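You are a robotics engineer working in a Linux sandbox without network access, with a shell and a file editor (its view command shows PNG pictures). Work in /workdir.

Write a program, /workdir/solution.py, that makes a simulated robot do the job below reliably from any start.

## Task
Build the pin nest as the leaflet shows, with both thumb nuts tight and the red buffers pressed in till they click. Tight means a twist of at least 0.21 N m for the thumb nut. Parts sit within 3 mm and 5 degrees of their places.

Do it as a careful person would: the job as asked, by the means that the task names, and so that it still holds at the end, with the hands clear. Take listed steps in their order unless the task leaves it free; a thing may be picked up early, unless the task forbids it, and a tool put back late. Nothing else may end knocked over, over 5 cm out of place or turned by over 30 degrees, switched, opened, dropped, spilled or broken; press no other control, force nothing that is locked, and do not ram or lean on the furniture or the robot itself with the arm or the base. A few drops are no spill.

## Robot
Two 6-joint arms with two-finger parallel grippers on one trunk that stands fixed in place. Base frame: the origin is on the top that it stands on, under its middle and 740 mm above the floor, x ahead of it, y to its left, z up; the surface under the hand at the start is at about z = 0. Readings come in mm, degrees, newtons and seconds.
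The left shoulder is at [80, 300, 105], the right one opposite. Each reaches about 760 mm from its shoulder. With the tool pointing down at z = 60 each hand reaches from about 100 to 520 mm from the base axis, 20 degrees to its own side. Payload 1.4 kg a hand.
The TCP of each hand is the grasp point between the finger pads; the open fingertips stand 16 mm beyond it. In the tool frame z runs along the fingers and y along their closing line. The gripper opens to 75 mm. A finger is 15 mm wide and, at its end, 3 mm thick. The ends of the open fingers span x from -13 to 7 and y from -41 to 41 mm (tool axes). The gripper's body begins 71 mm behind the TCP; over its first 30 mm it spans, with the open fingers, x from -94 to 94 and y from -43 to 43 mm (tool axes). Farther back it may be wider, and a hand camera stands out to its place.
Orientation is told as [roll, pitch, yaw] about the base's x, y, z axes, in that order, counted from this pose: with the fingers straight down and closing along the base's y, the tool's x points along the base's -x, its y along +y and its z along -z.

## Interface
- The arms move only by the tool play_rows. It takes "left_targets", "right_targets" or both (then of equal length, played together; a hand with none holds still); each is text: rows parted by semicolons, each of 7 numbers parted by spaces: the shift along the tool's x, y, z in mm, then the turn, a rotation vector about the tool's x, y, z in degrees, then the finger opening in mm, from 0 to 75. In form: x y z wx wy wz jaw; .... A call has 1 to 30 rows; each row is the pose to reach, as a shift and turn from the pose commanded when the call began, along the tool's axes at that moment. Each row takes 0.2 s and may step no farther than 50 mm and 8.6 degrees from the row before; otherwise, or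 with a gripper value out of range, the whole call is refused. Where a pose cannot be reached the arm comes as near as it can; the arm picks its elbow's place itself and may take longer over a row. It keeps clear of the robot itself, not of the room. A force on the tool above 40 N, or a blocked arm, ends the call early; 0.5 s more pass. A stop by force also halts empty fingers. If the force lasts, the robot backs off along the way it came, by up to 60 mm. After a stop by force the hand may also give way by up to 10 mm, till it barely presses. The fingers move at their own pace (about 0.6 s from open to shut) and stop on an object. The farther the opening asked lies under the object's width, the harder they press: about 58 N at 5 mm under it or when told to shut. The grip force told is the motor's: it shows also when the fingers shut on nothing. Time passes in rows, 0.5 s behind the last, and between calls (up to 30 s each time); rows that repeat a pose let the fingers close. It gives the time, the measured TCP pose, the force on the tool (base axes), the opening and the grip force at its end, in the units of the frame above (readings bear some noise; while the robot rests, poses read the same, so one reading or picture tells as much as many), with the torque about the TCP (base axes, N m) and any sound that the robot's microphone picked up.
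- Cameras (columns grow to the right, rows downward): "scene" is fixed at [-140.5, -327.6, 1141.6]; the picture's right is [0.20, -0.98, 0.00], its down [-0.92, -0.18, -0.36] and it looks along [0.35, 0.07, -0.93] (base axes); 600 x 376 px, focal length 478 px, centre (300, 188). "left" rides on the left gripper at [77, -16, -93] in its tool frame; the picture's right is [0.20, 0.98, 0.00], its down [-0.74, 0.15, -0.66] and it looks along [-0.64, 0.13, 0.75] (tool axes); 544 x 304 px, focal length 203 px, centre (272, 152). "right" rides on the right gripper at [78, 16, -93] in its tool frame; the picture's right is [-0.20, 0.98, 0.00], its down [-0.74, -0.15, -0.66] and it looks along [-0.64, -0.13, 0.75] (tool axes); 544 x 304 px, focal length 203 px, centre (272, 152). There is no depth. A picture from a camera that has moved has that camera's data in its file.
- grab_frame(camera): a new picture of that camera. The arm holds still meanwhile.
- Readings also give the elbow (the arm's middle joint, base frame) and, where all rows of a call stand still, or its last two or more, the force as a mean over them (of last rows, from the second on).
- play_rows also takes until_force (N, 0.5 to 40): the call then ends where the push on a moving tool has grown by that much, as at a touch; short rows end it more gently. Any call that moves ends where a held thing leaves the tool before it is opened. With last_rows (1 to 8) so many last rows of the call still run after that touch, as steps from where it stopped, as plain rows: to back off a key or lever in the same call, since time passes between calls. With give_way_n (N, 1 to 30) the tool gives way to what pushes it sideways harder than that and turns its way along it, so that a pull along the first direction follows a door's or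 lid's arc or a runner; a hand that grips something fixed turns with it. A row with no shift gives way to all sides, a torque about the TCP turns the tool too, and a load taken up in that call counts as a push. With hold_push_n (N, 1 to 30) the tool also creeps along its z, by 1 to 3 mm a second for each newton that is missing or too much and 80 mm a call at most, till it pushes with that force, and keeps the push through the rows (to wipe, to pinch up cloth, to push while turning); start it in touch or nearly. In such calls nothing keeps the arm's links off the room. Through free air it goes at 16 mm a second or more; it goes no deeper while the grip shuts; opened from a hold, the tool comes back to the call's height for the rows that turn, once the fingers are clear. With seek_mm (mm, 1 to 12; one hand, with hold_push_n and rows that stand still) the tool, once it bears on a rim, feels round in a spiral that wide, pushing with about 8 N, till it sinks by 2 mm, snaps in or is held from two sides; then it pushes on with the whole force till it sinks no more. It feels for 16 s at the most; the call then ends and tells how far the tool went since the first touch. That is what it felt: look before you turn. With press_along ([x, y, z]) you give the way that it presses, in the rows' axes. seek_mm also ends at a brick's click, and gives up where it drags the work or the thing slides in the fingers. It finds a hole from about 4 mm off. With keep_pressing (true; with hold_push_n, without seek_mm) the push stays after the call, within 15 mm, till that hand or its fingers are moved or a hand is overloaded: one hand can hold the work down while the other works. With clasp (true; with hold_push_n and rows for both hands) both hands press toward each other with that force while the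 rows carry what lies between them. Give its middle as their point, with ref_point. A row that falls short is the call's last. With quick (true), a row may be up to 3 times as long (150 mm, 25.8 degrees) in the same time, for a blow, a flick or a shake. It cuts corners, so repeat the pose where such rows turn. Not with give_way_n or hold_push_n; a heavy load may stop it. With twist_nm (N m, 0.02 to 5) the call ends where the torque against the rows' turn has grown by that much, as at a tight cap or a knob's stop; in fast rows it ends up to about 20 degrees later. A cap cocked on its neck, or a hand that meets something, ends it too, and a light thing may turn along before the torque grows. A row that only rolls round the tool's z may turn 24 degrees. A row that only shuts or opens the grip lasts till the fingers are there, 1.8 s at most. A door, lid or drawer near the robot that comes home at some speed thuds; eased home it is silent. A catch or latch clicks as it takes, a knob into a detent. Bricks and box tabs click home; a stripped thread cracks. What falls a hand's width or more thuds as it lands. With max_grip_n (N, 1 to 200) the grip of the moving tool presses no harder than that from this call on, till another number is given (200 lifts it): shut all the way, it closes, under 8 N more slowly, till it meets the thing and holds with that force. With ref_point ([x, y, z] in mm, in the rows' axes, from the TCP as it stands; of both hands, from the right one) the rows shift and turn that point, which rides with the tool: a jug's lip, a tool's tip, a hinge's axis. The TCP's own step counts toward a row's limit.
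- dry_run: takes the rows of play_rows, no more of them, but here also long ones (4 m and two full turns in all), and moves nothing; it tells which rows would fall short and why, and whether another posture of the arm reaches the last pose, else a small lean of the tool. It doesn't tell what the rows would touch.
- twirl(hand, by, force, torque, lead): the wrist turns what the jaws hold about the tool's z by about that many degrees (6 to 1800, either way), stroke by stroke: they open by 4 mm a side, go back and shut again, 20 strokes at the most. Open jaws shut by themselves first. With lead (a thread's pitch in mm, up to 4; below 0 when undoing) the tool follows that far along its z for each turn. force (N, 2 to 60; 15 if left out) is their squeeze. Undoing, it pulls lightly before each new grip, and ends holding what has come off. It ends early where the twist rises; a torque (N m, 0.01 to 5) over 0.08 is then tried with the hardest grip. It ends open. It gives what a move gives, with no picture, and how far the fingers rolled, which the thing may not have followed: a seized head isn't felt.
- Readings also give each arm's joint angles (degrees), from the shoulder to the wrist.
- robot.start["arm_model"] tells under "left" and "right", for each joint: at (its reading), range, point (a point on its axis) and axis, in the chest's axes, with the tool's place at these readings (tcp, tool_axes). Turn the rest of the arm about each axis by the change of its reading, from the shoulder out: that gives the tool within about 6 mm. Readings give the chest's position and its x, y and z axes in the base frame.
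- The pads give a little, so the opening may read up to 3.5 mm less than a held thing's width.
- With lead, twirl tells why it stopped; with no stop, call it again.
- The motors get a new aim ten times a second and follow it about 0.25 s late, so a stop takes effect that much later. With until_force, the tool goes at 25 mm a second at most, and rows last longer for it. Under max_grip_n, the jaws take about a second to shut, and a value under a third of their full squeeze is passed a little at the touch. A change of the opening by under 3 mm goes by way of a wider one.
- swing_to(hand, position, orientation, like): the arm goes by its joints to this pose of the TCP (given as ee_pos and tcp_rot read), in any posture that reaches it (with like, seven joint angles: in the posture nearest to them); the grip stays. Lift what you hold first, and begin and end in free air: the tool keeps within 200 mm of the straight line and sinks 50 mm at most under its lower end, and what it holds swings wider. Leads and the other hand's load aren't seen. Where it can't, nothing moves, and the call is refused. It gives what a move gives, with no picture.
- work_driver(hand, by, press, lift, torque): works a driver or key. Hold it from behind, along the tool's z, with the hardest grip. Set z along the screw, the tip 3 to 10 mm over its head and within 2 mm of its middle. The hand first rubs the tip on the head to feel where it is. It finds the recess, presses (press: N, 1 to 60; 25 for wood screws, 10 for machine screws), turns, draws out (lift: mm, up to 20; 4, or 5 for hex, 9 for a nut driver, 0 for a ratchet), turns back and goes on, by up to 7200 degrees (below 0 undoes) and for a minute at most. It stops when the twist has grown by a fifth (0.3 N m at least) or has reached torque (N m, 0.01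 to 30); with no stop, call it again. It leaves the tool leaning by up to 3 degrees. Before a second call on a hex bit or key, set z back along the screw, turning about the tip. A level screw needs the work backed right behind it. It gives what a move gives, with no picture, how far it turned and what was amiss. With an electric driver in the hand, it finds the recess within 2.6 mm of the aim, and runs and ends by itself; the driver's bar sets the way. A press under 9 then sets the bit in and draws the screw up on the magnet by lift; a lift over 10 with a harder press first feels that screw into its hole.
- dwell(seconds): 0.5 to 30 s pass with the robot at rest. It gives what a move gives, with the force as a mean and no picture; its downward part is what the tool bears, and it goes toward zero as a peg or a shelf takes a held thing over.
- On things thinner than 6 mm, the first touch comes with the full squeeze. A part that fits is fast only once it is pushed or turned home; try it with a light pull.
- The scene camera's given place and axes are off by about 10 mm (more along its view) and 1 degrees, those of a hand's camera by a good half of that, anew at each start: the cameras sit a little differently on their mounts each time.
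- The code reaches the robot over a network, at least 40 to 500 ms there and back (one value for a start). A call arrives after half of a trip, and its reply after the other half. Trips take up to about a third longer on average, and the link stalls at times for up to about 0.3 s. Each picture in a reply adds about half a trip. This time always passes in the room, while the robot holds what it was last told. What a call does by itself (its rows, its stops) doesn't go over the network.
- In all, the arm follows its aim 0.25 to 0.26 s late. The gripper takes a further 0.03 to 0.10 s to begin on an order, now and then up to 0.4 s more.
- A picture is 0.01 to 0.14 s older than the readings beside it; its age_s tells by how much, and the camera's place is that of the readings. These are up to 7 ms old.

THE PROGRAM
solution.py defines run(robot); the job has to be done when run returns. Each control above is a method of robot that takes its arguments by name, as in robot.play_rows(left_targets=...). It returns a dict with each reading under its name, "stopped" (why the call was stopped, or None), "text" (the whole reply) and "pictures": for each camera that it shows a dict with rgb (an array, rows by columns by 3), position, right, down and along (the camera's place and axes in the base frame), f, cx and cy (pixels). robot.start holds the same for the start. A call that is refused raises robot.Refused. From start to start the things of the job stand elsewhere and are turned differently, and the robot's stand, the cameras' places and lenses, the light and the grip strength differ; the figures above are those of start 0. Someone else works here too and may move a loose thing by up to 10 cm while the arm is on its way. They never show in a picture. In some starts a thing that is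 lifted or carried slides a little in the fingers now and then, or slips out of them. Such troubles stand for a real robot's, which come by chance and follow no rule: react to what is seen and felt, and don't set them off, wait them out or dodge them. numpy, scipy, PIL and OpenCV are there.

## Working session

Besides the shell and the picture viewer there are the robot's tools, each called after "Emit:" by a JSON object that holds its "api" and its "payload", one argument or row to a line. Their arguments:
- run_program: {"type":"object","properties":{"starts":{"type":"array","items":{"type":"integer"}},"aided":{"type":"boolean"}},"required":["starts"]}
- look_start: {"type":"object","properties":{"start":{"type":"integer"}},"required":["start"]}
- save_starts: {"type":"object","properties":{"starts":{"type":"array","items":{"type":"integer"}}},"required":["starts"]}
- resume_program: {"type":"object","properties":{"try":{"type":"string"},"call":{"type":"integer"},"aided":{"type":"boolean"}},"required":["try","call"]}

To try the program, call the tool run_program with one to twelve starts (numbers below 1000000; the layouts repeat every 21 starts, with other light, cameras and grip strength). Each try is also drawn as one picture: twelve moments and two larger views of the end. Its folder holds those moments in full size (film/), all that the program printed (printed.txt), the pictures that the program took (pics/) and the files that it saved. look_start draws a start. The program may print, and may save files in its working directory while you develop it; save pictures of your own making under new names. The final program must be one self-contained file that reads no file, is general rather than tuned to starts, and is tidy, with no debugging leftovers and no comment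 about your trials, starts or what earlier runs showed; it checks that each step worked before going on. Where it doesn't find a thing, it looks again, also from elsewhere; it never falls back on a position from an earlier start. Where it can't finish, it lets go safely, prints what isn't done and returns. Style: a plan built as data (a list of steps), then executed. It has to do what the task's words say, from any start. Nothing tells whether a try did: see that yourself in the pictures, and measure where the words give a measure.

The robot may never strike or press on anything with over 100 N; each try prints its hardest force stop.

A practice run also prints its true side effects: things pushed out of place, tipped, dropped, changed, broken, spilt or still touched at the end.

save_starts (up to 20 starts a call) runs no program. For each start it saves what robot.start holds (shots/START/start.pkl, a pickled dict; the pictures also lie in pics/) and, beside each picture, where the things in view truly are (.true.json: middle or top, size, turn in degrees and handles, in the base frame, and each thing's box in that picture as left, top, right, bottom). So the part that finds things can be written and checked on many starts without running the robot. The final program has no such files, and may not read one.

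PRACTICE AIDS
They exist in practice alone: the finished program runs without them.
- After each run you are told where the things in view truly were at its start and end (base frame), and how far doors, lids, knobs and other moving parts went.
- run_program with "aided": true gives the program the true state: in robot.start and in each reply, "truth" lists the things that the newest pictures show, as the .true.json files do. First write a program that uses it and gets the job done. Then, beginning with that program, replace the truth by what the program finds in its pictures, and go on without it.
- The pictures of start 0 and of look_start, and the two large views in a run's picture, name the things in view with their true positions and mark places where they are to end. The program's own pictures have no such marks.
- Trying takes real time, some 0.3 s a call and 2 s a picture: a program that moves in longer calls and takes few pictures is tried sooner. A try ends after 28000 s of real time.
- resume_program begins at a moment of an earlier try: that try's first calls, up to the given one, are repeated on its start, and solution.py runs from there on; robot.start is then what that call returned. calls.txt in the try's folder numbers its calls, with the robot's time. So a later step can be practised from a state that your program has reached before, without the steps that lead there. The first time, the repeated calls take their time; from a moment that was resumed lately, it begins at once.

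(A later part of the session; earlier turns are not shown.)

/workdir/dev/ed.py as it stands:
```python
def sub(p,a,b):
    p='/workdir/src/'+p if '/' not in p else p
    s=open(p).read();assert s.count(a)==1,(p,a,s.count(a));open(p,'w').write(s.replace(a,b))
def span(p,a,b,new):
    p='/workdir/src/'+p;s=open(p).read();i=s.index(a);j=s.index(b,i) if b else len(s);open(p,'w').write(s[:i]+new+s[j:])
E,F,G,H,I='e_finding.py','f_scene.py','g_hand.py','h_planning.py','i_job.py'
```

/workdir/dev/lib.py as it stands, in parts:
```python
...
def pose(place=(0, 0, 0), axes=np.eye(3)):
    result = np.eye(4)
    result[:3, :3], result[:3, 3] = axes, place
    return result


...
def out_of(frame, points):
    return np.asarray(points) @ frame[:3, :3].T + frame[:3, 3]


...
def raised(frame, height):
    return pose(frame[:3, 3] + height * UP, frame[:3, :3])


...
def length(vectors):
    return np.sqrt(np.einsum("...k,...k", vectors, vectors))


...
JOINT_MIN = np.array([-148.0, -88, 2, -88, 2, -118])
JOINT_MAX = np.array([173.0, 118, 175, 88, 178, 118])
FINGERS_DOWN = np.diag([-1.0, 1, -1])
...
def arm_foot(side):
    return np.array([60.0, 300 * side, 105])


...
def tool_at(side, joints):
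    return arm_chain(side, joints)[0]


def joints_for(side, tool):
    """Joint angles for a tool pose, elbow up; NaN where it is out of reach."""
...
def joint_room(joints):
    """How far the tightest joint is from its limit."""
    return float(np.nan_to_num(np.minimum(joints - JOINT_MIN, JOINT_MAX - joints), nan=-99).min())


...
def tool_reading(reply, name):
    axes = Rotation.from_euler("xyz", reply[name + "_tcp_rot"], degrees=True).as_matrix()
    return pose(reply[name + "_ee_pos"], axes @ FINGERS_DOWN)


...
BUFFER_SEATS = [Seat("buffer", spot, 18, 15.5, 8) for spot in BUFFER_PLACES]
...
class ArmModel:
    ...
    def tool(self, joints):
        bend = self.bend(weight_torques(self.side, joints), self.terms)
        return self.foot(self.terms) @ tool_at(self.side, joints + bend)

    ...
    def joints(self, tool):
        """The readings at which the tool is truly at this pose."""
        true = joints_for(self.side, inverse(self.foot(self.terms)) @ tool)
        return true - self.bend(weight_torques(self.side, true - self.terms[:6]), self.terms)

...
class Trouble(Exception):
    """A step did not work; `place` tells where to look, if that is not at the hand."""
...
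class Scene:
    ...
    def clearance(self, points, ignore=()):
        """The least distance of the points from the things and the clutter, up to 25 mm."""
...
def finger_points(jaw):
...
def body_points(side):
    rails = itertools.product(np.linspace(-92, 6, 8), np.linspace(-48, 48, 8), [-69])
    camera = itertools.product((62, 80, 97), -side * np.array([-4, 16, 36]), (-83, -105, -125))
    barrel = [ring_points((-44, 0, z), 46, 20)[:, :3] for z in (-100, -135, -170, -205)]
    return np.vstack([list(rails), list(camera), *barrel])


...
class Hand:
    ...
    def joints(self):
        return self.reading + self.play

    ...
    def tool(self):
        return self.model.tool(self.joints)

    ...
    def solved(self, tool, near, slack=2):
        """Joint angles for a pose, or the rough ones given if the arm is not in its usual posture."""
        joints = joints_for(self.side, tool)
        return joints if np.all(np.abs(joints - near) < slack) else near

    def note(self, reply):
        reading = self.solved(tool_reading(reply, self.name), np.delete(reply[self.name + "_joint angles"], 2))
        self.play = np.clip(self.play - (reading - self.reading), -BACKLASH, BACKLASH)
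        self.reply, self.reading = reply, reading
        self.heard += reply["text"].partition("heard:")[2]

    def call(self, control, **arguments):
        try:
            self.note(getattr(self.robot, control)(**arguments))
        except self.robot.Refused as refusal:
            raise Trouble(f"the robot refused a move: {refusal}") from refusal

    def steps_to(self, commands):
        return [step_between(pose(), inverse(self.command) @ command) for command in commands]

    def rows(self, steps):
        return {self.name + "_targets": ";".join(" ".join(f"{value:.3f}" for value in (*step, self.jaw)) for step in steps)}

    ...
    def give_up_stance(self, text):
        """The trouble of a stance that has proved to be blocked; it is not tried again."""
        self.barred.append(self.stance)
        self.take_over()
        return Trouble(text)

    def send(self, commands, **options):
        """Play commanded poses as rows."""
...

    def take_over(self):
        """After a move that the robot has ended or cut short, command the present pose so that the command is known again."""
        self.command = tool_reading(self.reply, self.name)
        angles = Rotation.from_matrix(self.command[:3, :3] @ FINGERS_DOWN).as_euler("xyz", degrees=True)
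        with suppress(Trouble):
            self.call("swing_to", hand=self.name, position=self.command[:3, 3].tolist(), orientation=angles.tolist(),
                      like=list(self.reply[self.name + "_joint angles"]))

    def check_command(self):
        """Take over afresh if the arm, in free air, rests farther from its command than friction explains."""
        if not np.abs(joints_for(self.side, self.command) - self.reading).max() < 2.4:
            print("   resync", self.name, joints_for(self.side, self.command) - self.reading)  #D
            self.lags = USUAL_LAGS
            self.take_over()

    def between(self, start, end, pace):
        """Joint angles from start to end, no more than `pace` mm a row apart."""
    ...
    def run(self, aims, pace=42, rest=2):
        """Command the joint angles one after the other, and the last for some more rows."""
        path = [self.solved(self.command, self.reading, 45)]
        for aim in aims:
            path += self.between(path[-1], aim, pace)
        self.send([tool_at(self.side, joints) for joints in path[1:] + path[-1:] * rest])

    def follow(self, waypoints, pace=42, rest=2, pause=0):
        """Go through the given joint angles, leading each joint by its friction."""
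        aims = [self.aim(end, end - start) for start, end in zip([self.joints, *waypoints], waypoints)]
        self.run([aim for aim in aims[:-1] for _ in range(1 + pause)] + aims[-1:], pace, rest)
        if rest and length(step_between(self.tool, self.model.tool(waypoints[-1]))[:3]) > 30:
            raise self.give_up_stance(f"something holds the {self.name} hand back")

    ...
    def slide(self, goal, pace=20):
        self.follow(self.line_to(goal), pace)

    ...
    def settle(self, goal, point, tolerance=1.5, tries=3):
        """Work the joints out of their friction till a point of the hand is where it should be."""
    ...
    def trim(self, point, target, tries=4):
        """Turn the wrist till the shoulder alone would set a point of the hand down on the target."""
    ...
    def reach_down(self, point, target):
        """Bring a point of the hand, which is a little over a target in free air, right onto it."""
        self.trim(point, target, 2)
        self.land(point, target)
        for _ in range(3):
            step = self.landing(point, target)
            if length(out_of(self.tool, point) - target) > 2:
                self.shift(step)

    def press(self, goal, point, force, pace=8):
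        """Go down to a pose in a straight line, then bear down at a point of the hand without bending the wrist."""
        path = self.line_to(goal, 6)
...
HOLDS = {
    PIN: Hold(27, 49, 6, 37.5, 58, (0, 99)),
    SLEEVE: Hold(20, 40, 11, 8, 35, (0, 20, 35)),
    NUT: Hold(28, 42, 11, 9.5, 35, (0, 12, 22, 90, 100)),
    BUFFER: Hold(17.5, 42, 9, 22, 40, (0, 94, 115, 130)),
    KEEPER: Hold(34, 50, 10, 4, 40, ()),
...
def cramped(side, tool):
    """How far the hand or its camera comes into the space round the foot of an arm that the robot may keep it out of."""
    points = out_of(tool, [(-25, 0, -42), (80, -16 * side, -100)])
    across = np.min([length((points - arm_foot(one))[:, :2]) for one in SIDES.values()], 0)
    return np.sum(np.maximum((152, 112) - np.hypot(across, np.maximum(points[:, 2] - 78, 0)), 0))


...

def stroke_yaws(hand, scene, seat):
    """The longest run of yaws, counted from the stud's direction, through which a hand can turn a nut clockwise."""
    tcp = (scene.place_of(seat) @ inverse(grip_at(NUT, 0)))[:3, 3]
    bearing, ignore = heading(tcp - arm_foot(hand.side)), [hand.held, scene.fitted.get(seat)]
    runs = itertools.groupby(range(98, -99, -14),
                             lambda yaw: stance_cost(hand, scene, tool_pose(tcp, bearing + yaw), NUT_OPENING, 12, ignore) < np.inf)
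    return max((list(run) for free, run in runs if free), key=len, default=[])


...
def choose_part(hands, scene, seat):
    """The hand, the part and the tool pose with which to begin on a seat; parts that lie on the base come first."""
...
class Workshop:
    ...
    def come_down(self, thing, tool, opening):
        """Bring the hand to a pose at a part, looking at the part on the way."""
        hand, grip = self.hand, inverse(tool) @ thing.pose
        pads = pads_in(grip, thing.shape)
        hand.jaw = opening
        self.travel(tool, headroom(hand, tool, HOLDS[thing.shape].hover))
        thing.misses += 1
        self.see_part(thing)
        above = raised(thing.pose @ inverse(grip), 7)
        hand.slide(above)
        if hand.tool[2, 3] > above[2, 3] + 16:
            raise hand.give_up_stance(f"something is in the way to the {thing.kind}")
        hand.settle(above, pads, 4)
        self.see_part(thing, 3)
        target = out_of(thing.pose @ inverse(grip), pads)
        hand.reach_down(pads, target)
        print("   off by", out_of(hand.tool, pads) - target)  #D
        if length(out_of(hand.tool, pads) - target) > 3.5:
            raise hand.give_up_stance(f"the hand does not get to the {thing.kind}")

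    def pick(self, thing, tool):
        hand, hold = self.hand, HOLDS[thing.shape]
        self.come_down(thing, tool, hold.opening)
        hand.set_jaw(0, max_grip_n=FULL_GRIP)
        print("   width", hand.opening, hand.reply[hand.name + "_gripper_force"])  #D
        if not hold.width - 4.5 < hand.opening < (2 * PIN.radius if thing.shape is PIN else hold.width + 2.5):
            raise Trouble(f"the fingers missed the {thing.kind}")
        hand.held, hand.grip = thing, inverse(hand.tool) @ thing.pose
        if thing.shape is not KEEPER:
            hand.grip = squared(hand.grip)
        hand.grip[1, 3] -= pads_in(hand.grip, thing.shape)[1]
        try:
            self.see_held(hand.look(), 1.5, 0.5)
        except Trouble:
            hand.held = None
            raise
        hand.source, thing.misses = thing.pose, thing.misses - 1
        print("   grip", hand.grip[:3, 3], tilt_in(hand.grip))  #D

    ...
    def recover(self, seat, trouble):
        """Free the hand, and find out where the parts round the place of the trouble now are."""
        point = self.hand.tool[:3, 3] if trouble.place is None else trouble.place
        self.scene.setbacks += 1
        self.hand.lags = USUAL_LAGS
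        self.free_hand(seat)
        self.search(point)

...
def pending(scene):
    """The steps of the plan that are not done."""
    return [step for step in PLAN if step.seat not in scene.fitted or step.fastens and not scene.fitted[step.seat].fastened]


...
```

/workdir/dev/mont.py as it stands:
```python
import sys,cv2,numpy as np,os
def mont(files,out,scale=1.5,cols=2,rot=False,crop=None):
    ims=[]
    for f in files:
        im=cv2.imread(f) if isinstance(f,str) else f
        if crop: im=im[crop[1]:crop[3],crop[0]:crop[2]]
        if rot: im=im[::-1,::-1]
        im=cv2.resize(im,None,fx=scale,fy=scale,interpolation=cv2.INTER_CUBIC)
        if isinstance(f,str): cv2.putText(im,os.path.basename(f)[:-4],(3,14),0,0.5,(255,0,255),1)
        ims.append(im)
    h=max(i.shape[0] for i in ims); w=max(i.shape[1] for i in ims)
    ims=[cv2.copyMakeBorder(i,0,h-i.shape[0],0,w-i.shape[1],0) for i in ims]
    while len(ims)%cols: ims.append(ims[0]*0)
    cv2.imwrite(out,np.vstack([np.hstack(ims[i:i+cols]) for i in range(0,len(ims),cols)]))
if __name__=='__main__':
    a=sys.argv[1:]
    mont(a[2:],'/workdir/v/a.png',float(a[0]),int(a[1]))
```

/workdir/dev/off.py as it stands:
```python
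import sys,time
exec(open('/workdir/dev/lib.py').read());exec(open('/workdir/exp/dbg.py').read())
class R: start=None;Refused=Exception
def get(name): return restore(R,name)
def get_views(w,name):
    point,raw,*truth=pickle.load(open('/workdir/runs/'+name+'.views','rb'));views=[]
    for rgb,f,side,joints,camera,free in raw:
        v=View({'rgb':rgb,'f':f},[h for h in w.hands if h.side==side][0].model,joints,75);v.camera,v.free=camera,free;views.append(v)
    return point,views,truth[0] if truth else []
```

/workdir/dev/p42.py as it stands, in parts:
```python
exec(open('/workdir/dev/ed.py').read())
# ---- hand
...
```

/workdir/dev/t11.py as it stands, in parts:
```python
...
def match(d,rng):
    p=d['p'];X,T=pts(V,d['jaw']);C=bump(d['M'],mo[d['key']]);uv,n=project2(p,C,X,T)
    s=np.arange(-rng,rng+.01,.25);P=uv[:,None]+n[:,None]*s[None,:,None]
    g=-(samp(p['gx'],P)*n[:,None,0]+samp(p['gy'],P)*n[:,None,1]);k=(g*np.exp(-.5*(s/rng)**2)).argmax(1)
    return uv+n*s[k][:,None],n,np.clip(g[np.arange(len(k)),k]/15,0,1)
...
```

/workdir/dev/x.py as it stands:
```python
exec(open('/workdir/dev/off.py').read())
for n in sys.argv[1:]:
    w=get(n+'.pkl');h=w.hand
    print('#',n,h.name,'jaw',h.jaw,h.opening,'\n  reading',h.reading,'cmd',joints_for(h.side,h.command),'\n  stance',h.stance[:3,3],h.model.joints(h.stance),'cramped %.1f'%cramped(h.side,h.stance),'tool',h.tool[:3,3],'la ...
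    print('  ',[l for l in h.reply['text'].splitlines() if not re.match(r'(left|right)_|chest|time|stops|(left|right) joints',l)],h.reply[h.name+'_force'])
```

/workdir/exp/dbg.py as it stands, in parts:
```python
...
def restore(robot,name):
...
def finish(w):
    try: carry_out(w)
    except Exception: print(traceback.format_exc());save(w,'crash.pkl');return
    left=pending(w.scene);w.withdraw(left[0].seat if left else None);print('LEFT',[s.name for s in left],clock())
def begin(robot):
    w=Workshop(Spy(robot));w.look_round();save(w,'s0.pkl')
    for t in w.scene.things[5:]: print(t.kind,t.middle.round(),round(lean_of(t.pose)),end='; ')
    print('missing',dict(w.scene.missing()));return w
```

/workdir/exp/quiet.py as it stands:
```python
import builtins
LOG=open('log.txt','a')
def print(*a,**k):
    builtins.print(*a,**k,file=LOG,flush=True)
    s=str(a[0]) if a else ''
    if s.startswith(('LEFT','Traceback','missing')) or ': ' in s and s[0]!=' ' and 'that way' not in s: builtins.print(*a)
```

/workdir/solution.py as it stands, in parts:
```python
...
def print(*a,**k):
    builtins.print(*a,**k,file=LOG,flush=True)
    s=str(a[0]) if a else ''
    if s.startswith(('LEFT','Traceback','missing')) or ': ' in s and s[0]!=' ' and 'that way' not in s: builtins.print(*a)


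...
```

View /workdir/v/a.png

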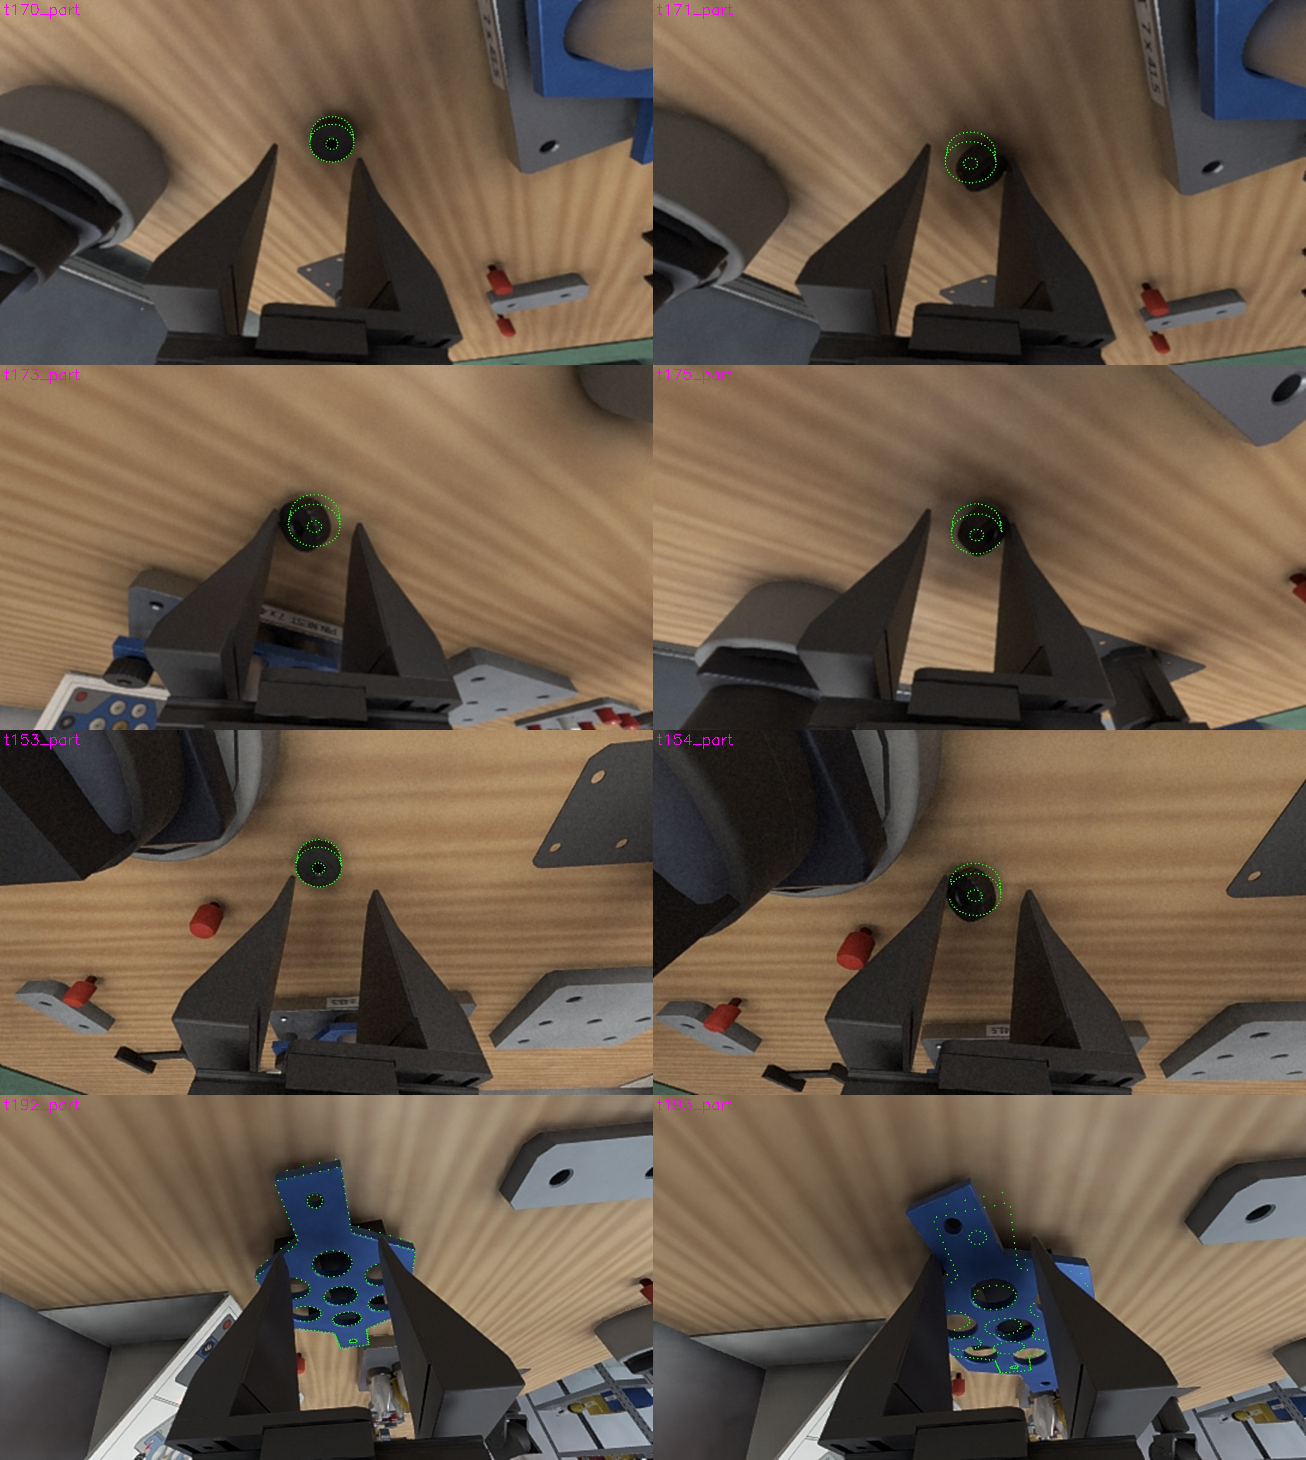

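```bash
cd /workdir; cat > dev/p45.py <<'E'
exec(open('/workdir/dev/ed.py').read())
sub(G,'''    camera = itertools.product(''','''    carriage = [(x, y, z) for x, z in ((-93, -54), (-75, -47)) for y in np.linspace(-48, 48, 8)]
    camera = itertools.product(''')
sub(G,'''np.vstack([list(rails), list(camera), *barrel])''','''np.vstack([list(rails), carriage, list(camera), *barrel])''')
span(G,'''        """Command the joint angles one after the other''','''    def follow(''','''        """Command the joint angles one after the other, and the last for some more rows.

        A joint that has been forced past its end is first brought back, in one row.
        """
        path = [self.solved(self.command, self.reading, 45).clip(JOINT_MIN, JOINT_MAX)]
        for aim in aims:
            path += self.between(path[-1], aim.clip(JOINT_MIN, JOINT_MAX), pace)
        first = 0 if joint_room(self.reading) < -1 else 1
        self.send([tool_at(self.side, joints) for joints in path[first:] + path[-1:] * rest])

''')
sub(G,'''        """Bring a point of the hand, which is a little over a target in free air, right onto it."""
        self.trim(point, target, 2)
''','''        """Bring a point of the hand, which is a little over a target in free air, right onto it.

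        Close to the arm's foot, the shoulder alone would tilt the hand too much.
        """
        if length((target - arm_foot(self.side))[:2]) < 125:
            goal = pose(target - out_of(self.tool, point)) @ self.tool
            self.slide(goal, 5)
            return self.settle(goal, point, 2)
        self.trim(point, target, 2)
''')
sub(I,'''        if hand.tool[2, 3] > above[2, 3] + 16:
            raise hand.give_up_stance(f"something is in the way to the {thing.kind}")
        hand.settle(above, pads, 4)
''','''        if hand.tool[2, 3] < above[2, 3] + 16:
            hand.settle(above, pads, 4)
        if hand.tool[2, 3] > above[2, 3] + 9:
            raise hand.give_up_stance(f"something is in the way to the {thing.kind}")
''')
sub(I,'''self.come_down(thing, tool, hold.opening)''','''self.come_down(thing, tool, roomy_opening(hand, self.scene, thing, tool))''')
sub(H,'''def stroke_yaws(''','''def roomy_opening(hand, scene, thing, tool):
    """The opening with which to come down on a part: wider than it needs, as far as there is room."""
    def roomy(opening):
        points = np.vstack([out_of(raised(tool, height), finger_points(opening)) for height in (0, 12, 24, 36)])
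        return points[:, 2].min() > 1.5 and scene.clearance(points, [thing]) > 8
    least = HOLDS[thing.shape].opening
    return next(filter(roomy, (least + 14, least + 7)), least)


def stroke_yaws(''')
E
python3 dev/p45.py; cat dev/s2.py | head -5; python3 build.py; cp solution.py dev/lib.py; cat build.py
cat > dev/z2.py <<'E'
exec(open('/workdir/dev/off.py').read())
import glob
n=sorted(glob.glob('/workdir/runs/044_start167/c*.pkl'))[-1];print(n)
w=get('044_start167/c0573.pkl')
for h in w.hands: h.body=body_points(h.side)
for k in range(12):
    try: h,t,tool=choose_part(w.hands,w.scene,BUFFER_SEATS[1])
    except Trouble as e: print(e);break
    print(h.model.joints(tool),cramped(h.side,tool),roomy_opening(h,w.scene,t,tool));h.barred.append(tool)
E
python3 dev/z2.py
```

```text
import sys
args=sys.argv[1:];sys.argv=sys.argv[:1]
src=open('/workdir/dev/s1.py').read().split("if __name__")[0]
exec(src)
PARKED[0]=-20
import glob,sys
src=''.join(open(f).read() for f in sorted(glob.glob('/workdir/src/[a-z]_*.py')))
open('/workdir/dev/lib.py','w').write(src)
if sys.argv[1:]==['final']:
    open('/workdir/solution.py','w').write(''.join(l for l in src.splitlines(True) if not l.rstrip().endswith('#D')))
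elif len(sys.argv)>1:
    open('/workdir/solution.py','w').write(src+''.join('\n\n'+open(f).read() for f in sys.argv[1:]))Traceback (most recent call last):
  File "/workdir/dev/z2.py", line 9, in <module>
    print(h.model.joints(tool),cramped(h.side,tool),roomy_opening(h,w.scene,t,tool));h.barred.append(tool)
                                                    ^^^^^^^^^^^^^
NameError: name 'roomy_opening' is not defined
```

```bash
cd /workdir; python3 build.py; python3 dev/z2.py; ls runs/044_start167/c05*
```

```text
/workdir/runs/044_start167/c0663.pkl
   chose 102.54177654132252 right [ 160.02 -310.4    14.74] lean 0.08535252358003763 tilt -36.0 spin 0.03979392076213919
[-19.92  14.69 129.54  74.22  83.32   8.17] 4.229277644490253 56
   chose 136.235003912725 right [ 160.02 -310.4    14.74] lean 0.08535252358003763 tilt -28.0 spin 0.05798094200607371
[-27.17   4.2  135.42  70.09  81.03  15.9 ] 12.72097356316874 56
   chose 163.4672925441414 right [ 160.02 -310.4    14.74] lean 0.08535252358003763 tilt -36.0 spin 0.07221665787033142
[-37.31  10.12 135.04  71.45  76.09  18.72] 15.821343585476143 56
   chose 173.02655763841727 right [ 160.02 -310.4    14.74] lean 0.08535252358003763 tilt -28.0 spin 0.01889500958082824
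[ -9.75   7.24 132.18  71.42  86.84   4.65] 5.256292189072099 56
   chose 194.04013068681627 right [ 160.02 -310.4    14.74] lean 0.08535252358003763 tilt -36.0 spin -0.0626359182635677
[ 23.09  11.1  133.88  72.   102.02 -18.09] 14.230360238500282 56
   chose 213.24116672117646 right [ 160.02 -310.4    14.74] lean 0.08535252358003763 tilt -10.0 spin 0.07221665787033142
[-28.   -18.72 145.12  65.08  84.25  31.7 ] 28.854496614788246 56
   chose 215.35675276000143 right [ 160.02 -310.4    14.74] lean 0.08535252358003763 tilt -36.0 spin 0.08153092784439595
[-46.25   6.52 139.06  69.63  72.76  24.  ] 24.610009392468683 56
   chose 235.09864300830964 right [ 160.02 -310.4    14.74] lean 0.08535252358003763 tilt -20.0 spin 0.08153092784439595
[-39.99 -11.42 144.39  66.48  78.09  33.44] 30.700435784373482 56
   chose 267.24363920262465 right [ 160.02 -310.4    14.74] lean 0.08535252358003763 tilt -20.0 spin -0.0755082231482678
[ 26.25 -10.05 143.35  66.61 100.44 -32.09] 34.739503532386564 56
   chose 267.58761024930607 right [ 160.02 -310.4    14.74] lean 0.08535252358003763 tilt -36.0 spin -0.08323476740865217
[ 41.06   3.56 142.13  68.4  108.58 -28.62] 32.79141551645614 56
   chose 268.95398893337006 right [ 160.02 -310.4    14.74] lean 0.08535252358003763 tilt 3.8143159352424026e-18 spin 0.08153092784439595
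[-24.7  -31.98 149.55  65.5   89.68  50.38] 40.13160372703926 42
   chose 277.9457952874541 right [ 160.02 -310.4    14.74] lean 0.08535252358003763 tilt -36.0 spin 0.08528899982209369
[-55.46   1.97 143.73  67.84  69.72  29.21] 35.09827947209462 56
runs/044_start167/c0545.pkl
runs/044_start167/c0568.pkl
runs/044_start167/c0573.pkl
runs/044_start167/c0589.pkl
```

```bash
cd /workdir; cat > exp/res.py <<'E'
import glob
def run(robot):
    now=robot.start['time']
    if now<1: return finish(begin(robot))
    best=None
    for d in RESUME:
        times={int(l.split()[0]):float(l.split()[1]) for l in open('/workdir/runs/%s/calls.txt'%d) if l[0].isdigit()}
        for f in glob.glob('/workdir/runs/%s/[cx]*.pkl'%d):
            if not f[-8:-4].isdigit(): continue
            e=abs(times.get(int(f[-8:-4]),-99)-now)
            if best is None or e<best[0]: best=(e,f)
    print('resumed',best,now)
    w=restore(robot,best[1])
    for h in w.hands: h.body=body_points(h.side)
    if best[1][-9]=='x':
        with suppress(Trouble): w.recover(pending(w.scene)[0].seat,Trouble('resumed'))
    finish(w)
E
echo "RESUME=['044_start167']" > exp/which.py; python3 build.py exp/dbg.py exp/quiet.py exp/which.py exp/res.py
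```

```text
(no output)
```

Emit:
{"api": "resume_program", "payload": {
  "try": "runs/044_start167",
  "call": 586,
  "aided": true
}}

```text
start 167: the program ran to its end; ended at 1263 s after 169 calls; force stops 1, the hardest at 49 N; side effects: nest buffer is still touched; picture: runs/045_start167/film.png
truly, at the start (base frame, mm): brass datum pin middle [447.0, 31.0, 35.0], turned -154.0 degrees; steel nest pin middle [535.0, 32.0, 35.0], turned -60.0 degrees; steel nest pin middle [447.0, -150.0, 35.0], turned 79.0 degrees; steel nest pin middle [444.0, -61.0, 35.0], turned -101.0 degrees; steel nest pin middle [109.0, 101.0, 35.0], turned 71.0 degrees; steel nest pin middle [470.0, 181.0, 35.0], turned -123.0 degrees; steel nest pin middle [56.0, -110.0, 35.0], turned -100.0 degrees; keeper plate middle [405.0, -508.0, 20.0], turned -93.0 degrees; spacer sleeve middle [215.0, -654.0, 6.0], turned 119.0 degrees; thumb nut middle [141.0, -510.0, 8.0], turned -127.0 degrees; thumb nut middle [207.0, -64.0, 8.0], turned -106.0 degrees; push-in buffer middle [418.0, -240.0, 15.0], turned 113.0 degrees; white light module middle [350.0, 315.0, 15.0], turned -90.0 degrees; red light module middle [350.0, 265.0, 15.0], turned -90.0 degrees; red light module middle [300.0, 315.0, 15.0], turned -90.0 degrees; white light module middle [300.0, 265.0, 15.0], turned -90.0 degrees
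truly, at the end (base frame, mm): brass datum pin middle [310.0, -199.0, 41.0], turned 176.0 degrees; steel nest pin middle [274.0, -220.0, 41.0], turned -90.0 degrees; steel nest pin middle [346.0, -220.0, 41.0], turned 4.0 degrees; steel nest pin middle [310.0, -241.0, 41.0], turned -71.0 degrees; steel nest pin middle [346.0, -179.0, 41.0], turned -19.0 degrees; steel nest pin middle [274.0, -178.0, 41.0], turned 141.0 degrees; steel nest pin middle [310.0, -158.0, 41.0], turned -86.0 degrees; keeper plate middle [310.0, -200.0, 34.0], turned 89.0 degrees; thumb nut middle [310.0, -104.0, 46.0], turned 89.0 degrees; push-in buffer middle [150.0, -310.0, 15.0], turned 67.0 degrees; thumb nut middle [310.0, -294.0, 45.0], turned -75.0 degrees; nest base middle [310.0, -199.0, 24.0], turned -90.0 degrees; ring light housing middle [240.0, 430.0, 14.0], turned -90.0 degrees; buffer holder middle [245.0, -535.0, 8.0], turned -90.0 degrees; red light module middle [250.0, 315.0, 15.0], turned -90.0 degrees; red light module middle [300.0, 315.0, 15.0], turned -90.0 degrees
buffer 2 in its hole: no buffer is in sight and in reach
buffer 2 in its hole: the right hand cannot reach so far
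buffer 2 in its hole: no buffer is in sight and in reach
buffer 2 in its hole: the right hand cannot reach so far
buffer 2 in its hole: no buffer is in sight and in reach
buffer 2 in its hole: the right hand cannot reach so far
buffer 2 in its hole: the right hand cannot reach so far
buffer 2 in its hole: the right hand cannot reach so far
buffer 2 in its hole: the right hand cannot reach so far
buffer 2 in its hole: the right hand cannot reach so far
buffer 2 in its hole: the right hand cannot reach so far
buffer 2 in its hole: the right hand cannot reach so far
buffer 2 in its hole: the right hand cannot reach so far
buffer 2 in its hole: the right hand cannot reach so far
buffer 2 in its hole: the right hand cannot reach so far
buffer 2 in its hole: the right hand cannot reach so far
LEFT ['buffer 2 in its hole', 'buffer 2 clicked home'] real 2519
```

```bash
cd /workdir; grep -v "chose\|^$\|truth" runs/045_start167/log.txt | cut -c1-250 | head -24; grep -v "chose\|that way\|^$\|dry run\|^== buffer 2 in its hole  \|truth" runs/045_start167/log.txt | cut -c1-200 | sed -n 5,22p; sed -n 584,594p runs/045_start167/calls.txt; for n in $(ls runs/045_start167/x*.pkl | sed -n '1p;$p' ); do python3 dev/x.py $(echo $n | sed 's/runs\///; s/.pkl//'); done
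```

```text
resumed (0.0, '/workdir/runs/044_start167/x0586.pkl') 951.4
   SHORT row 1 (row 1: joint 4 at its end (1 is at the shoulder); short by 26.0 mm and 6.0 degrees) call 588
   dry run 5 right hand would fall short: row 1, 2, 3, 4, 5 (row 1: joint 4 at its end (1 is at the shoulder); short by 9.0 mm and 16.0 degrees; another posture of
   searched [ 164.01 -313.21   78.64] 0 missing {}
== buffer 2 in its hole  t 953.0 call 589 real 1420
   dry run 3 right hand would fall short: row 1, 2, 3 (row 1: joint 4 at its end (1 is at the shoulder); short by 6.0 mm and 12.0 degrees; another posture of the a
buffer 2 in its hole: the right hand cannot get there that way
== buffer 2 in its hole  t 953.0 call 590 real 1429
   dry run 3 right hand would fall short: row 1, 2, 3 (row 1: joint 4 at its end (1 is at the shoulder); short by 8.0 mm and 16.0 degrees; no clear posture reaches
buffer 2 in its hole: the right hand cannot get there that way
== buffer 2 in its hole  t 953.0 call 591 real 1438
   dry run 3 right hand would fall short: row 1, 2, 3 (row 1: joint 4 at its end (1 is at the shoulder); short by 7.0 mm and 14.0 degrees; another posture of the a
buffer 2 in its hole: the right hand cannot get there that way
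== buffer 2 in its hole  t 953.0 call 592 real 1447
   dry run 3 right hand would fall short: row 1, 2, 3 (row 1: joint 4 at its end (1 is at the shoulder); short by 8.0 mm and 20.0 degrees; another posture of the a
buffer 2 in its hole: the right hand cannot get there that way
== buffer 2 in its hole  t 953.0 call 593 real 1455
   dry run 3 right hand would fall short: row 1, 2, 3 (row 1: joint 4 at its end (1 is at the shoulder); short by 10.0 mm and 21.0 degrees; no clear posture reache
buffer 2 in its hole: the right hand cannot get there that way
== buffer 2 in its hole  t 953.0 call 594 real 1464
   dry run 3 right hand would fall short: row 1, 2, 3 (row 1: joint 4 at its end (1 is at the shoulder); short by 8.0 mm and 24.0 degrees; another posture of the a
buffer 2 in its hole: the right hand cannot get there that way
== buffer 2 in its hole  t 953.0 call 595 real 1472
   dry run 4 right hand would fall short: row 1, 2, 3, 4 (row 1: joint 4 at its end (1 is at the shoulder); short by 11.0 mm and 22.0 degrees; another posture of t
== buffer 2 in its hole upset t 953.0 call 619 real 1677
   SHORT row 1 (row 1: joint 4 at its end (1 is at the shoulder); short by 25.0 mm and 6.0 degrees) call 621
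   SHORT row 1 (row 1: joint 4 at its end (1 is at the shoulder); short by 25.0 mm and 6.0 degrees) call 622
buffer 2 in its hole: the right hand cannot reach so far
== buffer 2 in its hole upset t 1035.5 call 622 real 1693
   SHORT row 1 (row 1: joint 4 at its end (1 is at the shoulder); short by 26.0 mm and 6.0 degrees) call 624
   searched [ 160.78 -316.45   79.65] 0 missing {}
buffer 2 in its hole: no buffer is in sight and in reach
== buffer 2 in its hole upset t 1037.4 call 654 real 2011
   SHORT row 1 (row 1: joint 4 at its end (1 is at the shoulder); short by 25.0 mm and 6.0 degrees) call 656
   SHORT row 1 (row 1: joint 4 at its end (1 is at the shoulder); short by 22.0 mm and 5.0 degrees) call 657
buffer 2 in its hole: the right hand cannot reach so far
== buffer 2 in its hole upset t 1128.8 call 657 real 2031
   SHORT row 1 (row 1: joint 4 at its end (1 is at the shoulder); short by 22.0 mm and 5.0 degrees) call 659
   searched [ 152.46 -314.72   78.65] 0 missing {}
buffer 2 in its hole: no buffer is in sight and in reach
== buffer 2 in its hole upset t 1131.0 call 688 real 2332
   SHORT row 1 (row 1: joint 4 at its end (1 is at the shoulder); short by 22.0 mm and 5.0 degrees) call 690
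584 948.6 s play_rows
585 950.0 s play_rows
586 951.4 s play_rows
587 952.2 s play_rows
588 953.0 s play_rows
589 953.6 s dry_run
590 956.2 s dry_run
591 958.9 s dry_run
592 961.4 s dry_run
593 964.1 s dry_run
594 966.7 s dry_run
# 045_start167/x0590 right jaw 56 49.7 
  reading [-16.27  26.62 118.29  93.79  82.93  -5.52] cmd [-16.27  26.62 118.29  93.79  82.93  -5.52] 
  stance [ 165.1  -311.77   30.13] [-11.35  15.68 128.28  74.89  87.09   2.92] cramped 1.7 tool [ 162.83 -314.72   79.14] lags [-0.45 -0.95 -0.85 -0.68 -0.78 -0.85  0.45  0.95  0.85  0.68  0.78  0.85]
   ['right hand out of reach, approached as far as the arm can: row 1 (row 1: joint 4 at its end (1 is at the shoulder); short by 26.0 mm and 6.0 degrees)'] [7.5, -8.8, 15.9]
# 045_start167/x0721 right jaw 75 74.9 
  reading [-15.27  26.64 121.14  92.95  83.39  -5.66] cmd [-15.27  26.64 121.14  92.95  83.39  -5.66] 
  stance [ 165.1  -311.77   30.13] [-11.35  15.68 128.28  74.89  87.09   2.92] cramped 1.7 tool [ 151.12 -312.06   77.69] lags [-0.45 -0.95 -0.85 -0.68 -0.78 -0.85  0.45  0.95  0.85  0.68  0.78  0.85]
   ['right hand out of reach, approached as far as the arm can: row 1 (row 1: joint 4 at its end (1 is at the shoulder); short by 21.0 mm and 5.0 degrees)'] [-2.6, -0.5, 6.3]
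```

```bash
cd /workdir; cat > exp/e20.py <<'E'
def odd(r): return [l[:230] for l in r['text'].split('\n') if not re.match(r'(left|right)_|time|chest|(left|right) joints',l)]
def run(robot):
    w=restore(robot,'044_start167/x0586.pkl');h=w.hand;j0=h.reading.copy()
    cands={'clip':j0.clip(JOINT_MIN,JOINT_MAX),'clip8':j0-[0,0,0,8.4,0,0],'lift':j0-[0,4,0,0,0,0],'liftclip':j0-[0,6,0,12,0,0],'elbow':j0-[0,0,8,0,0,0],'far':j0-[0,10,10,20,0,0],'more':j0+[0,0,0,1,0,0]}
    for k,j in cands.items():
        print(k,robot.dry_run(**h.rows(h.steps_to([tool_at(h.side,j)])))['text'][:330])
    def swing(j):
        t=tool_at(h.side,j);a=Rotation.from_matrix(t[:3,:3]@FINGERS_DOWN).as_euler('xyz',degrees=True)
        try:
            r=robot.swing_to(hand=h.name,position=t[:3,3].tolist(),orientation=a.tolist(),like=list(np.insert(j,2,0)));h.note(r);h.command=t;print('swing',j,odd(r),h.reading,r[h.name+'_force']);return True
        except robot.Refused as e: print('swing refused',j,e)
    for j in (j0,j0-[0,6,0,8,0,0],j0-[0,10,4,14,0,0],j0-[0,20,20,15,0,0]):
        if swing(j) and h.reading[3]<89: break
    else:
        for k in ('liftclip','far','elbow'):
            try: r=robot.play_rows(**h.rows(h.steps_to([tool_at(h.side,cands[k])]*3)),quick=True);h.note(r);h.command=tool_reading(r,h.name);print(k,odd(r),h.reading)
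            except robot.Refused as e: print(k,'refused',e)
E
python3 build.py exp/dbg.py exp/e20.py
```

```text
(no output)
```

Emit:
{"api": "resume_program", "payload": {
  "try": "runs/044_start167",
  "call": 586,
  "aided": true
}}

```text
start 167: the program ran to its end; ended at 953 s after 9 calls; force stops 1, the hardest at 49 N; side effects: none; picture: runs/046_start167/film.png
truly, at the start (base frame, mm): brass datum pin middle [447.0, 31.0, 35.0], turned -154.0 degrees; steel nest pin middle [535.0, 32.0, 35.0], turned -60.0 degrees; steel nest pin middle [447.0, -150.0, 35.0], turned 79.0 degrees; steel nest pin middle [444.0, -61.0, 35.0], turned -101.0 degrees; steel nest pin middle [109.0, 101.0, 35.0], turned 71.0 degrees; steel nest pin middle [470.0, 181.0, 35.0], turned -123.0 degrees; steel nest pin middle [56.0, -110.0, 35.0], turned -100.0 degrees; keeper plate middle [405.0, -508.0, 20.0], turned -93.0 degrees; spacer sleeve middle [215.0, -654.0, 6.0], turned 119.0 degrees; thumb nut middle [141.0, -510.0, 8.0], turned -127.0 degrees; thumb nut middle [207.0, -64.0, 8.0], turned -106.0 degrees; push-in buffer middle [418.0, -240.0, 15.0], turned 113.0 degrees; white light module middle [350.0, 315.0, 15.0], turned -90.0 degrees; red light module middle [350.0, 265.0, 15.0], turned -90.0 degrees; red light module middle [300.0, 315.0, 15.0], turned -90.0 degrees; white light module middle [300.0, 265.0, 15.0], turned -90.0 degrees
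truly, at the end (base frame, mm): brass datum pin middle [310.0, -200.0, 41.0], turned 177.0 degrees; steel nest pin middle [274.0, -221.0, 41.0], turned -90.0 degrees; steel nest pin middle [346.0, -221.0, 41.0], turned 4.0 degrees; steel nest pin middle [310.0, -241.0, 41.0], turned -71.0 degrees; steel nest pin middle [346.0, -179.0, 41.0], turned -18.0 degrees; steel nest pin middle [274.0, -179.0, 41.0], turned 141.0 degrees; steel nest pin middle [310.0, -159.0, 41.0], turned -86.0 degrees; keeper plate middle [310.0, -200.0, 34.0], turned 90.0 degrees; thumb nut middle [310.0, -105.0, 46.0], turned 89.0 degrees; push-in buffer middle [150.0, -310.0, 15.0], turned 67.0 degrees; thumb nut middle [310.0, -295.0, 45.0], turned -76.0 degrees; push-in buffer middle [263.0, -294.0, 23.0], turned 107.0 degrees; nest base middle [310.0, -200.0, 24.0], turned -90.0 degrees; ring light housing middle [240.0, 430.0, 14.0], turned -90.0 degrees; buffer holder middle [245.0, -535.0, 8.0], turned -90.0 degrees; red light module middle [250.0, 315.0, 15.0], turned -90.0 degrees
clip right hand would fall short: row 1 (row 1: joint 4 at its end (1 is at the shoulder); short by 25.0 mm and 6.0 degrees; no clear posture reaches the last pose from here; it does with the tool turned by [3.0, -11.0, -10.0] degrees about the base axes)
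clip8 right hand would fall short: row 1 (row 1: joint 4 at its end (1 is at the shoulder); short by 35.0 mm and 8.0 degrees; another posture of the arm reaches the last pose)
lift right hand would fall short: row 1 (row 1: joint 4 at its end (1 is at the shoulder); short by 6.0 mm and 4.0 degrees; no clear posture reaches the last pose from here; it does with the tool turned by [-9.0, -28.0, -4.0] degrees about the base axes)
liftclip right hand would fall short: row 1 (row 1: joint 4 at its end (1 is at the shoulder); short by 45.0 mm and 18.0 degrees; another posture of the arm reaches the last pose)
elbow right hand would fall short: row 1 (row 1: joint 4 at its end (1 is at the shoulder); short by 36.0 mm and 8.0 degrees; no clear posture reaches the last pose from here; it does with the tool turned by [-4.0, -14.0, -2.0] degrees about the base axes)
far right hand would fall short: row 1 (row 1: joint 4 at its end (1 is at the shoulder); short by 116.0 mm and 40.0 degrees; another posture of the arm reaches the last pose)
more right hand would fall short: row 1 (row 1: joint 4 at its end (1 is at the shoulder); short by 4.0 mm and 1.0 degrees; no clear posture reaches the last pose from here; it does with the tool turned by [-9.0, -28.0, -4.0] degrees about the base axes)
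swing refused [-15.82  27.07 118.08  93.95  82.37  -6.  ] it found no way there; nothing moved
swing [-15.82  21.07 118.08  85.95  82.37  -6.  ] ['stops so far: 1, the hardest at 49 N'] [-15.9   21.97 118.7   87.53  82.29  -5.83] [-1.4, 0.3, -2.1]
```

```bash
cd /workdir; cat > dev/p46.py <<'E'
exec(open('/workdir/dev/ed.py').read())
span(G,'''        """Command the joint angles one after the other''','''    def follow(''','''        """Command the joint angles one after the other, and the last for some more rows."""
        path = [self.solved(self.command, self.reading, 45)]
        for aim in aims:
            path += self.between(path[-1], aim, pace)
        self.send([tool_at(self.side, joints) for joints in path[1:] + path[-1:] * rest])

''')
span(G,'    def take_over(self):','    def check_command','''    def swing_to(self, command):
        angles = Rotation.from_matrix(command[:3, :3] @ FINGERS_DOWN).as_euler("xyz", degrees=True)
        self.call("swing_to", hand=self.name, position=command[:3, 3].tolist(), orientation=angles.tolist(),
                  like=list(self.reply[self.name + "_joint angles"]))
        self.command = command

    def take_over(self):
        """After a move that the robot has ended or cut short, command the present pose so that the command is known again.

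        If the robot will not have that pose, as when a joint has been forced past its end, the arm is lifted out of it.
        """
        self.command, inside = tool_reading(self.reply, self.name), self.reading.clip(JOINT_MIN + 2, JOINT_MAX - 2)
        lifted = [tool_at(self.side, inside - [0, shoulder, elbow, 0, 0, 0]) for shoulder, elbow in ((6, 0), (0, 6), (8, 14))]
        for command in (self.command, *lifted):
            with suppress(Trouble):
                return self.swing_to(command)
            print("   swing refused", self.reading)  #D

''')
sub(G,'''        if not np.abs(joints_for(self.side, self.command) - self.reading).max() < 2.4:
''','''        if joint_room(self.reading) < 0 or not np.abs(joints_for(self.side, self.command) - self.reading).max() < 2.4:
''')
sub(G,'''rests farther from its command than friction explains."""''','''rests at a joint's end or farther from its command than friction explains."""''')
E
python3 dev/p46.py;python3 build.py exp/dbg.py exp/quiet.py exp/which.py exp/res.py
```

```text
(no output)
```

Emit:
{"api": "resume_program", "payload": {
  "try": "runs/044_start167",
  "call": 586,
  "aided": true
}}

```text
start 167: the program ran to its end; ended at 1008 s after 37 calls; force stops 1, the hardest at 49 N; side effects: none; picture: runs/047_start167/film.png
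truly, at the start (base frame, mm): brass datum pin middle [447.0, 31.0, 35.0], turned -154.0 degrees; steel nest pin middle [535.0, 32.0, 35.0], turned -60.0 degrees; steel nest pin middle [447.0, -150.0, 35.0], turned 79.0 degrees; steel nest pin middle [444.0, -61.0, 35.0], turned -101.0 degrees; steel nest pin middle [109.0, 101.0, 35.0], turned 71.0 degrees; steel nest pin middle [470.0, 181.0, 35.0], turned -123.0 degrees; steel nest pin middle [56.0, -110.0, 35.0], turned -100.0 degrees; keeper plate middle [405.0, -508.0, 20.0], turned -93.0 degrees; spacer sleeve middle [215.0, -654.0, 6.0], turned 119.0 degrees; thumb nut middle [141.0, -510.0, 8.0], turned -127.0 degrees; thumb nut middle [207.0, -64.0, 8.0], turned -106.0 degrees; push-in buffer middle [418.0, -240.0, 15.0], turned 113.0 degrees; white light module middle [350.0, 315.0, 15.0], turned -90.0 degrees; red light module middle [350.0, 265.0, 15.0], turned -90.0 degrees; red light module middle [300.0, 315.0, 15.0], turned -90.0 degrees; white light module middle [300.0, 265.0, 15.0], turned -90.0 degrees
truly, at the end (base frame, mm): brass datum pin middle [310.0, -200.0, 41.0], turned 176.0 degrees; steel nest pin middle [274.0, -221.0, 41.0], turned -90.0 degrees; steel nest pin middle [346.0, -221.0, 41.0], turned 4.0 degrees; steel nest pin middle [310.0, -241.0, 41.0], turned -71.0 degrees; steel nest pin middle [346.0, -179.0, 41.0], turned -19.0 degrees; steel nest pin middle [274.0, -179.0, 41.0], turned 141.0 degrees; steel nest pin middle [310.0, -159.0, 41.0], turned -86.0 degrees; keeper plate middle [310.0, -200.0, 34.0], turned 90.0 degrees; thumb nut middle [310.0, -105.0, 46.0], turned 89.0 degrees; push-in buffer middle [263.0, -106.0, 23.0], turned -111.0 degrees; thumb nut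 middle [310.0, -295.0, 45.0], turned -76.0 degrees; push-in buffer middle [263.0, -294.0, 23.0], turned 107.0 degrees; buffer holder middle [245.0, -535.0, 8.0], turned -90.0 degrees; ring light housing middle [240.0, 430.0, 14.0], turned -90.0 degrees; red light module middle [250.0, 315.0, 15.0], turned -90.0 degrees; camera body middle [230.0, 715.0, 26.0], turned -90.0 degrees
buffer 2 clicked home: the buffer does not sit in its place
LEFT [] real 88
```

```bash
cd /workdir; grep -v "^$\|truth" runs/047_start167/log.txt | cut -c1-200; ls runs/047_start167/t*
```

```text
resumed (0.0, '/workdir/runs/044_start167/x0586.pkl') 951.4
   resync right [0. 0. 0. 0. 0. 0.]
   swing refused [-15.82  27.07 118.08  93.95  82.37  -6.  ]
   searched [ 164.01 -313.21   78.64] 1 missing {}
== buffer 2 in its hole  t 958.3 call 593 real 10
   chose 136.79550982019293 right [ 156.61 -311.24   17.37] lean 0.14665279234857162 tilt -36.0 spin 0.11968210691220461
   #1 part score 0.72 seen 1.00 moved [ 0.23  0.98  1.25  0.01 -0.01 -0.  ]
   settle [ 3.2  -0.42  0.58] [ 0.02 -0.25 -0.48  0.   -0.23 -0.08]
   #2 part score 0.66 seen 1.00 moved [ 0.11  0.04  1.36  0.06 -0.05  0.  ]
   settle [-0.4   0.53  0.25] [-0.1  -0.28  0.2  -0.04 -0.13  0.18]
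   off by [ 0.4  -0.53 -0.25]
   width 16.6 51.2
   #3 held score 0.91 seen 0.67 moved [ 0.38 -0.52  0.07  0.46  1.12 -0.06]
   grip [-12.63  -0.08  26.32] -35.52547885501653
   #4 held score 0.87 seen 0.69 moved [-0.29  0.81  5.36 -0.06 -0.16 -0.01]
   #5 base score 0.91 seen 0.28 moved [ 0.14  0.39 -0.49  0.02  0.04  0.22]
   foot from entry [-2.01 -0.23 67.07] [0.89 0.41]
   settle [ 1.61  3.46 -2.51] [-0.23  0.26  0.   -1.33 -0.31  0.01]
   settle [ 1.38  3.37 -2.49] [-0.23  0.17  0.06 -1.33 -0.4  -0.09]
   settle [ 1.32  3.2  -2.3 ] [-0.23  0.07  0.12 -1.33 -0.4  -0.15]
   #6 held score 0.85 seen 0.69 moved [ 0.25 -0.02  0.47 -0.33 -0.64  0.  ]
   #7 base score 0.93 seen 0.21 moved [-0.09  1.43 -1.68  0.1   0.1  -0.15]
   foot from entry [-1.31 -4.06  9.15] [-0.58  1.37]
   trim [-1.96 -0.08] [-2.24 -0.04 -1.56  0.42]
   trim [-1.84 -0.13] [-2.76 -0.28 -1.56  0.42]
   trim [-0.06 -0.25] [-2.82 -0.31 -1.56  0.42]
   trim [-0.04 -0.25] [-2.82 -0.31 -1.72  0.35]
   HEARD snap
stops so far: 1, the hardest at 49 N call 615
   landed [ 1.97 -0.6  -0.7 ]
   #8 held score 0.88 seen 0.67 moved [-0.1  -0.14  0.47  0.18  0.29 -0.01]
   #9 base score 0.91 seen 0.20 moved [ 0.87 -0.77 -0.07 -0.06 -0.1  -0.23]
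   foot from entry [ 0.75  0.08 -0.16] [-1.29  2.73]
== buffer 2 clicked home  t 994.9 call 616 real 74
   #10 base score 0.92 seen 0.26 moved [-1.08  0.05  1.7  -0.05 -0.04  0.13]
   #11 seated score 0.86 seen 0.83 moved [ 0.27  0.33  7.65 -0.51  0.04 -0.  ]
buffer 2 clicked home: the buffer does not sit in its place
LEFT [] real 88
runs/047_start167/t001_part.jpg
runs/047_start167/t002_part.jpg
runs/047_start167/t003_held.jpg
runs/047_start167/t004_held.jpg
runs/047_start167/t005_base.jpg
runs/047_start167/t006_held.jpg
runs/047_start167/t007_base.jpg
runs/047_start167/t008_held.jpg
runs/047_start167/t009_base.jpg
runs/047_start167/t010_base.jpg
runs/047_start167/t011_seated.jpg
```

```bash
cd /workdir; python3 dev/mont.py 0.6 2 runs/047_start167/t00[3468]* runs/047_start167/t01*
```

```text
(no output)
```

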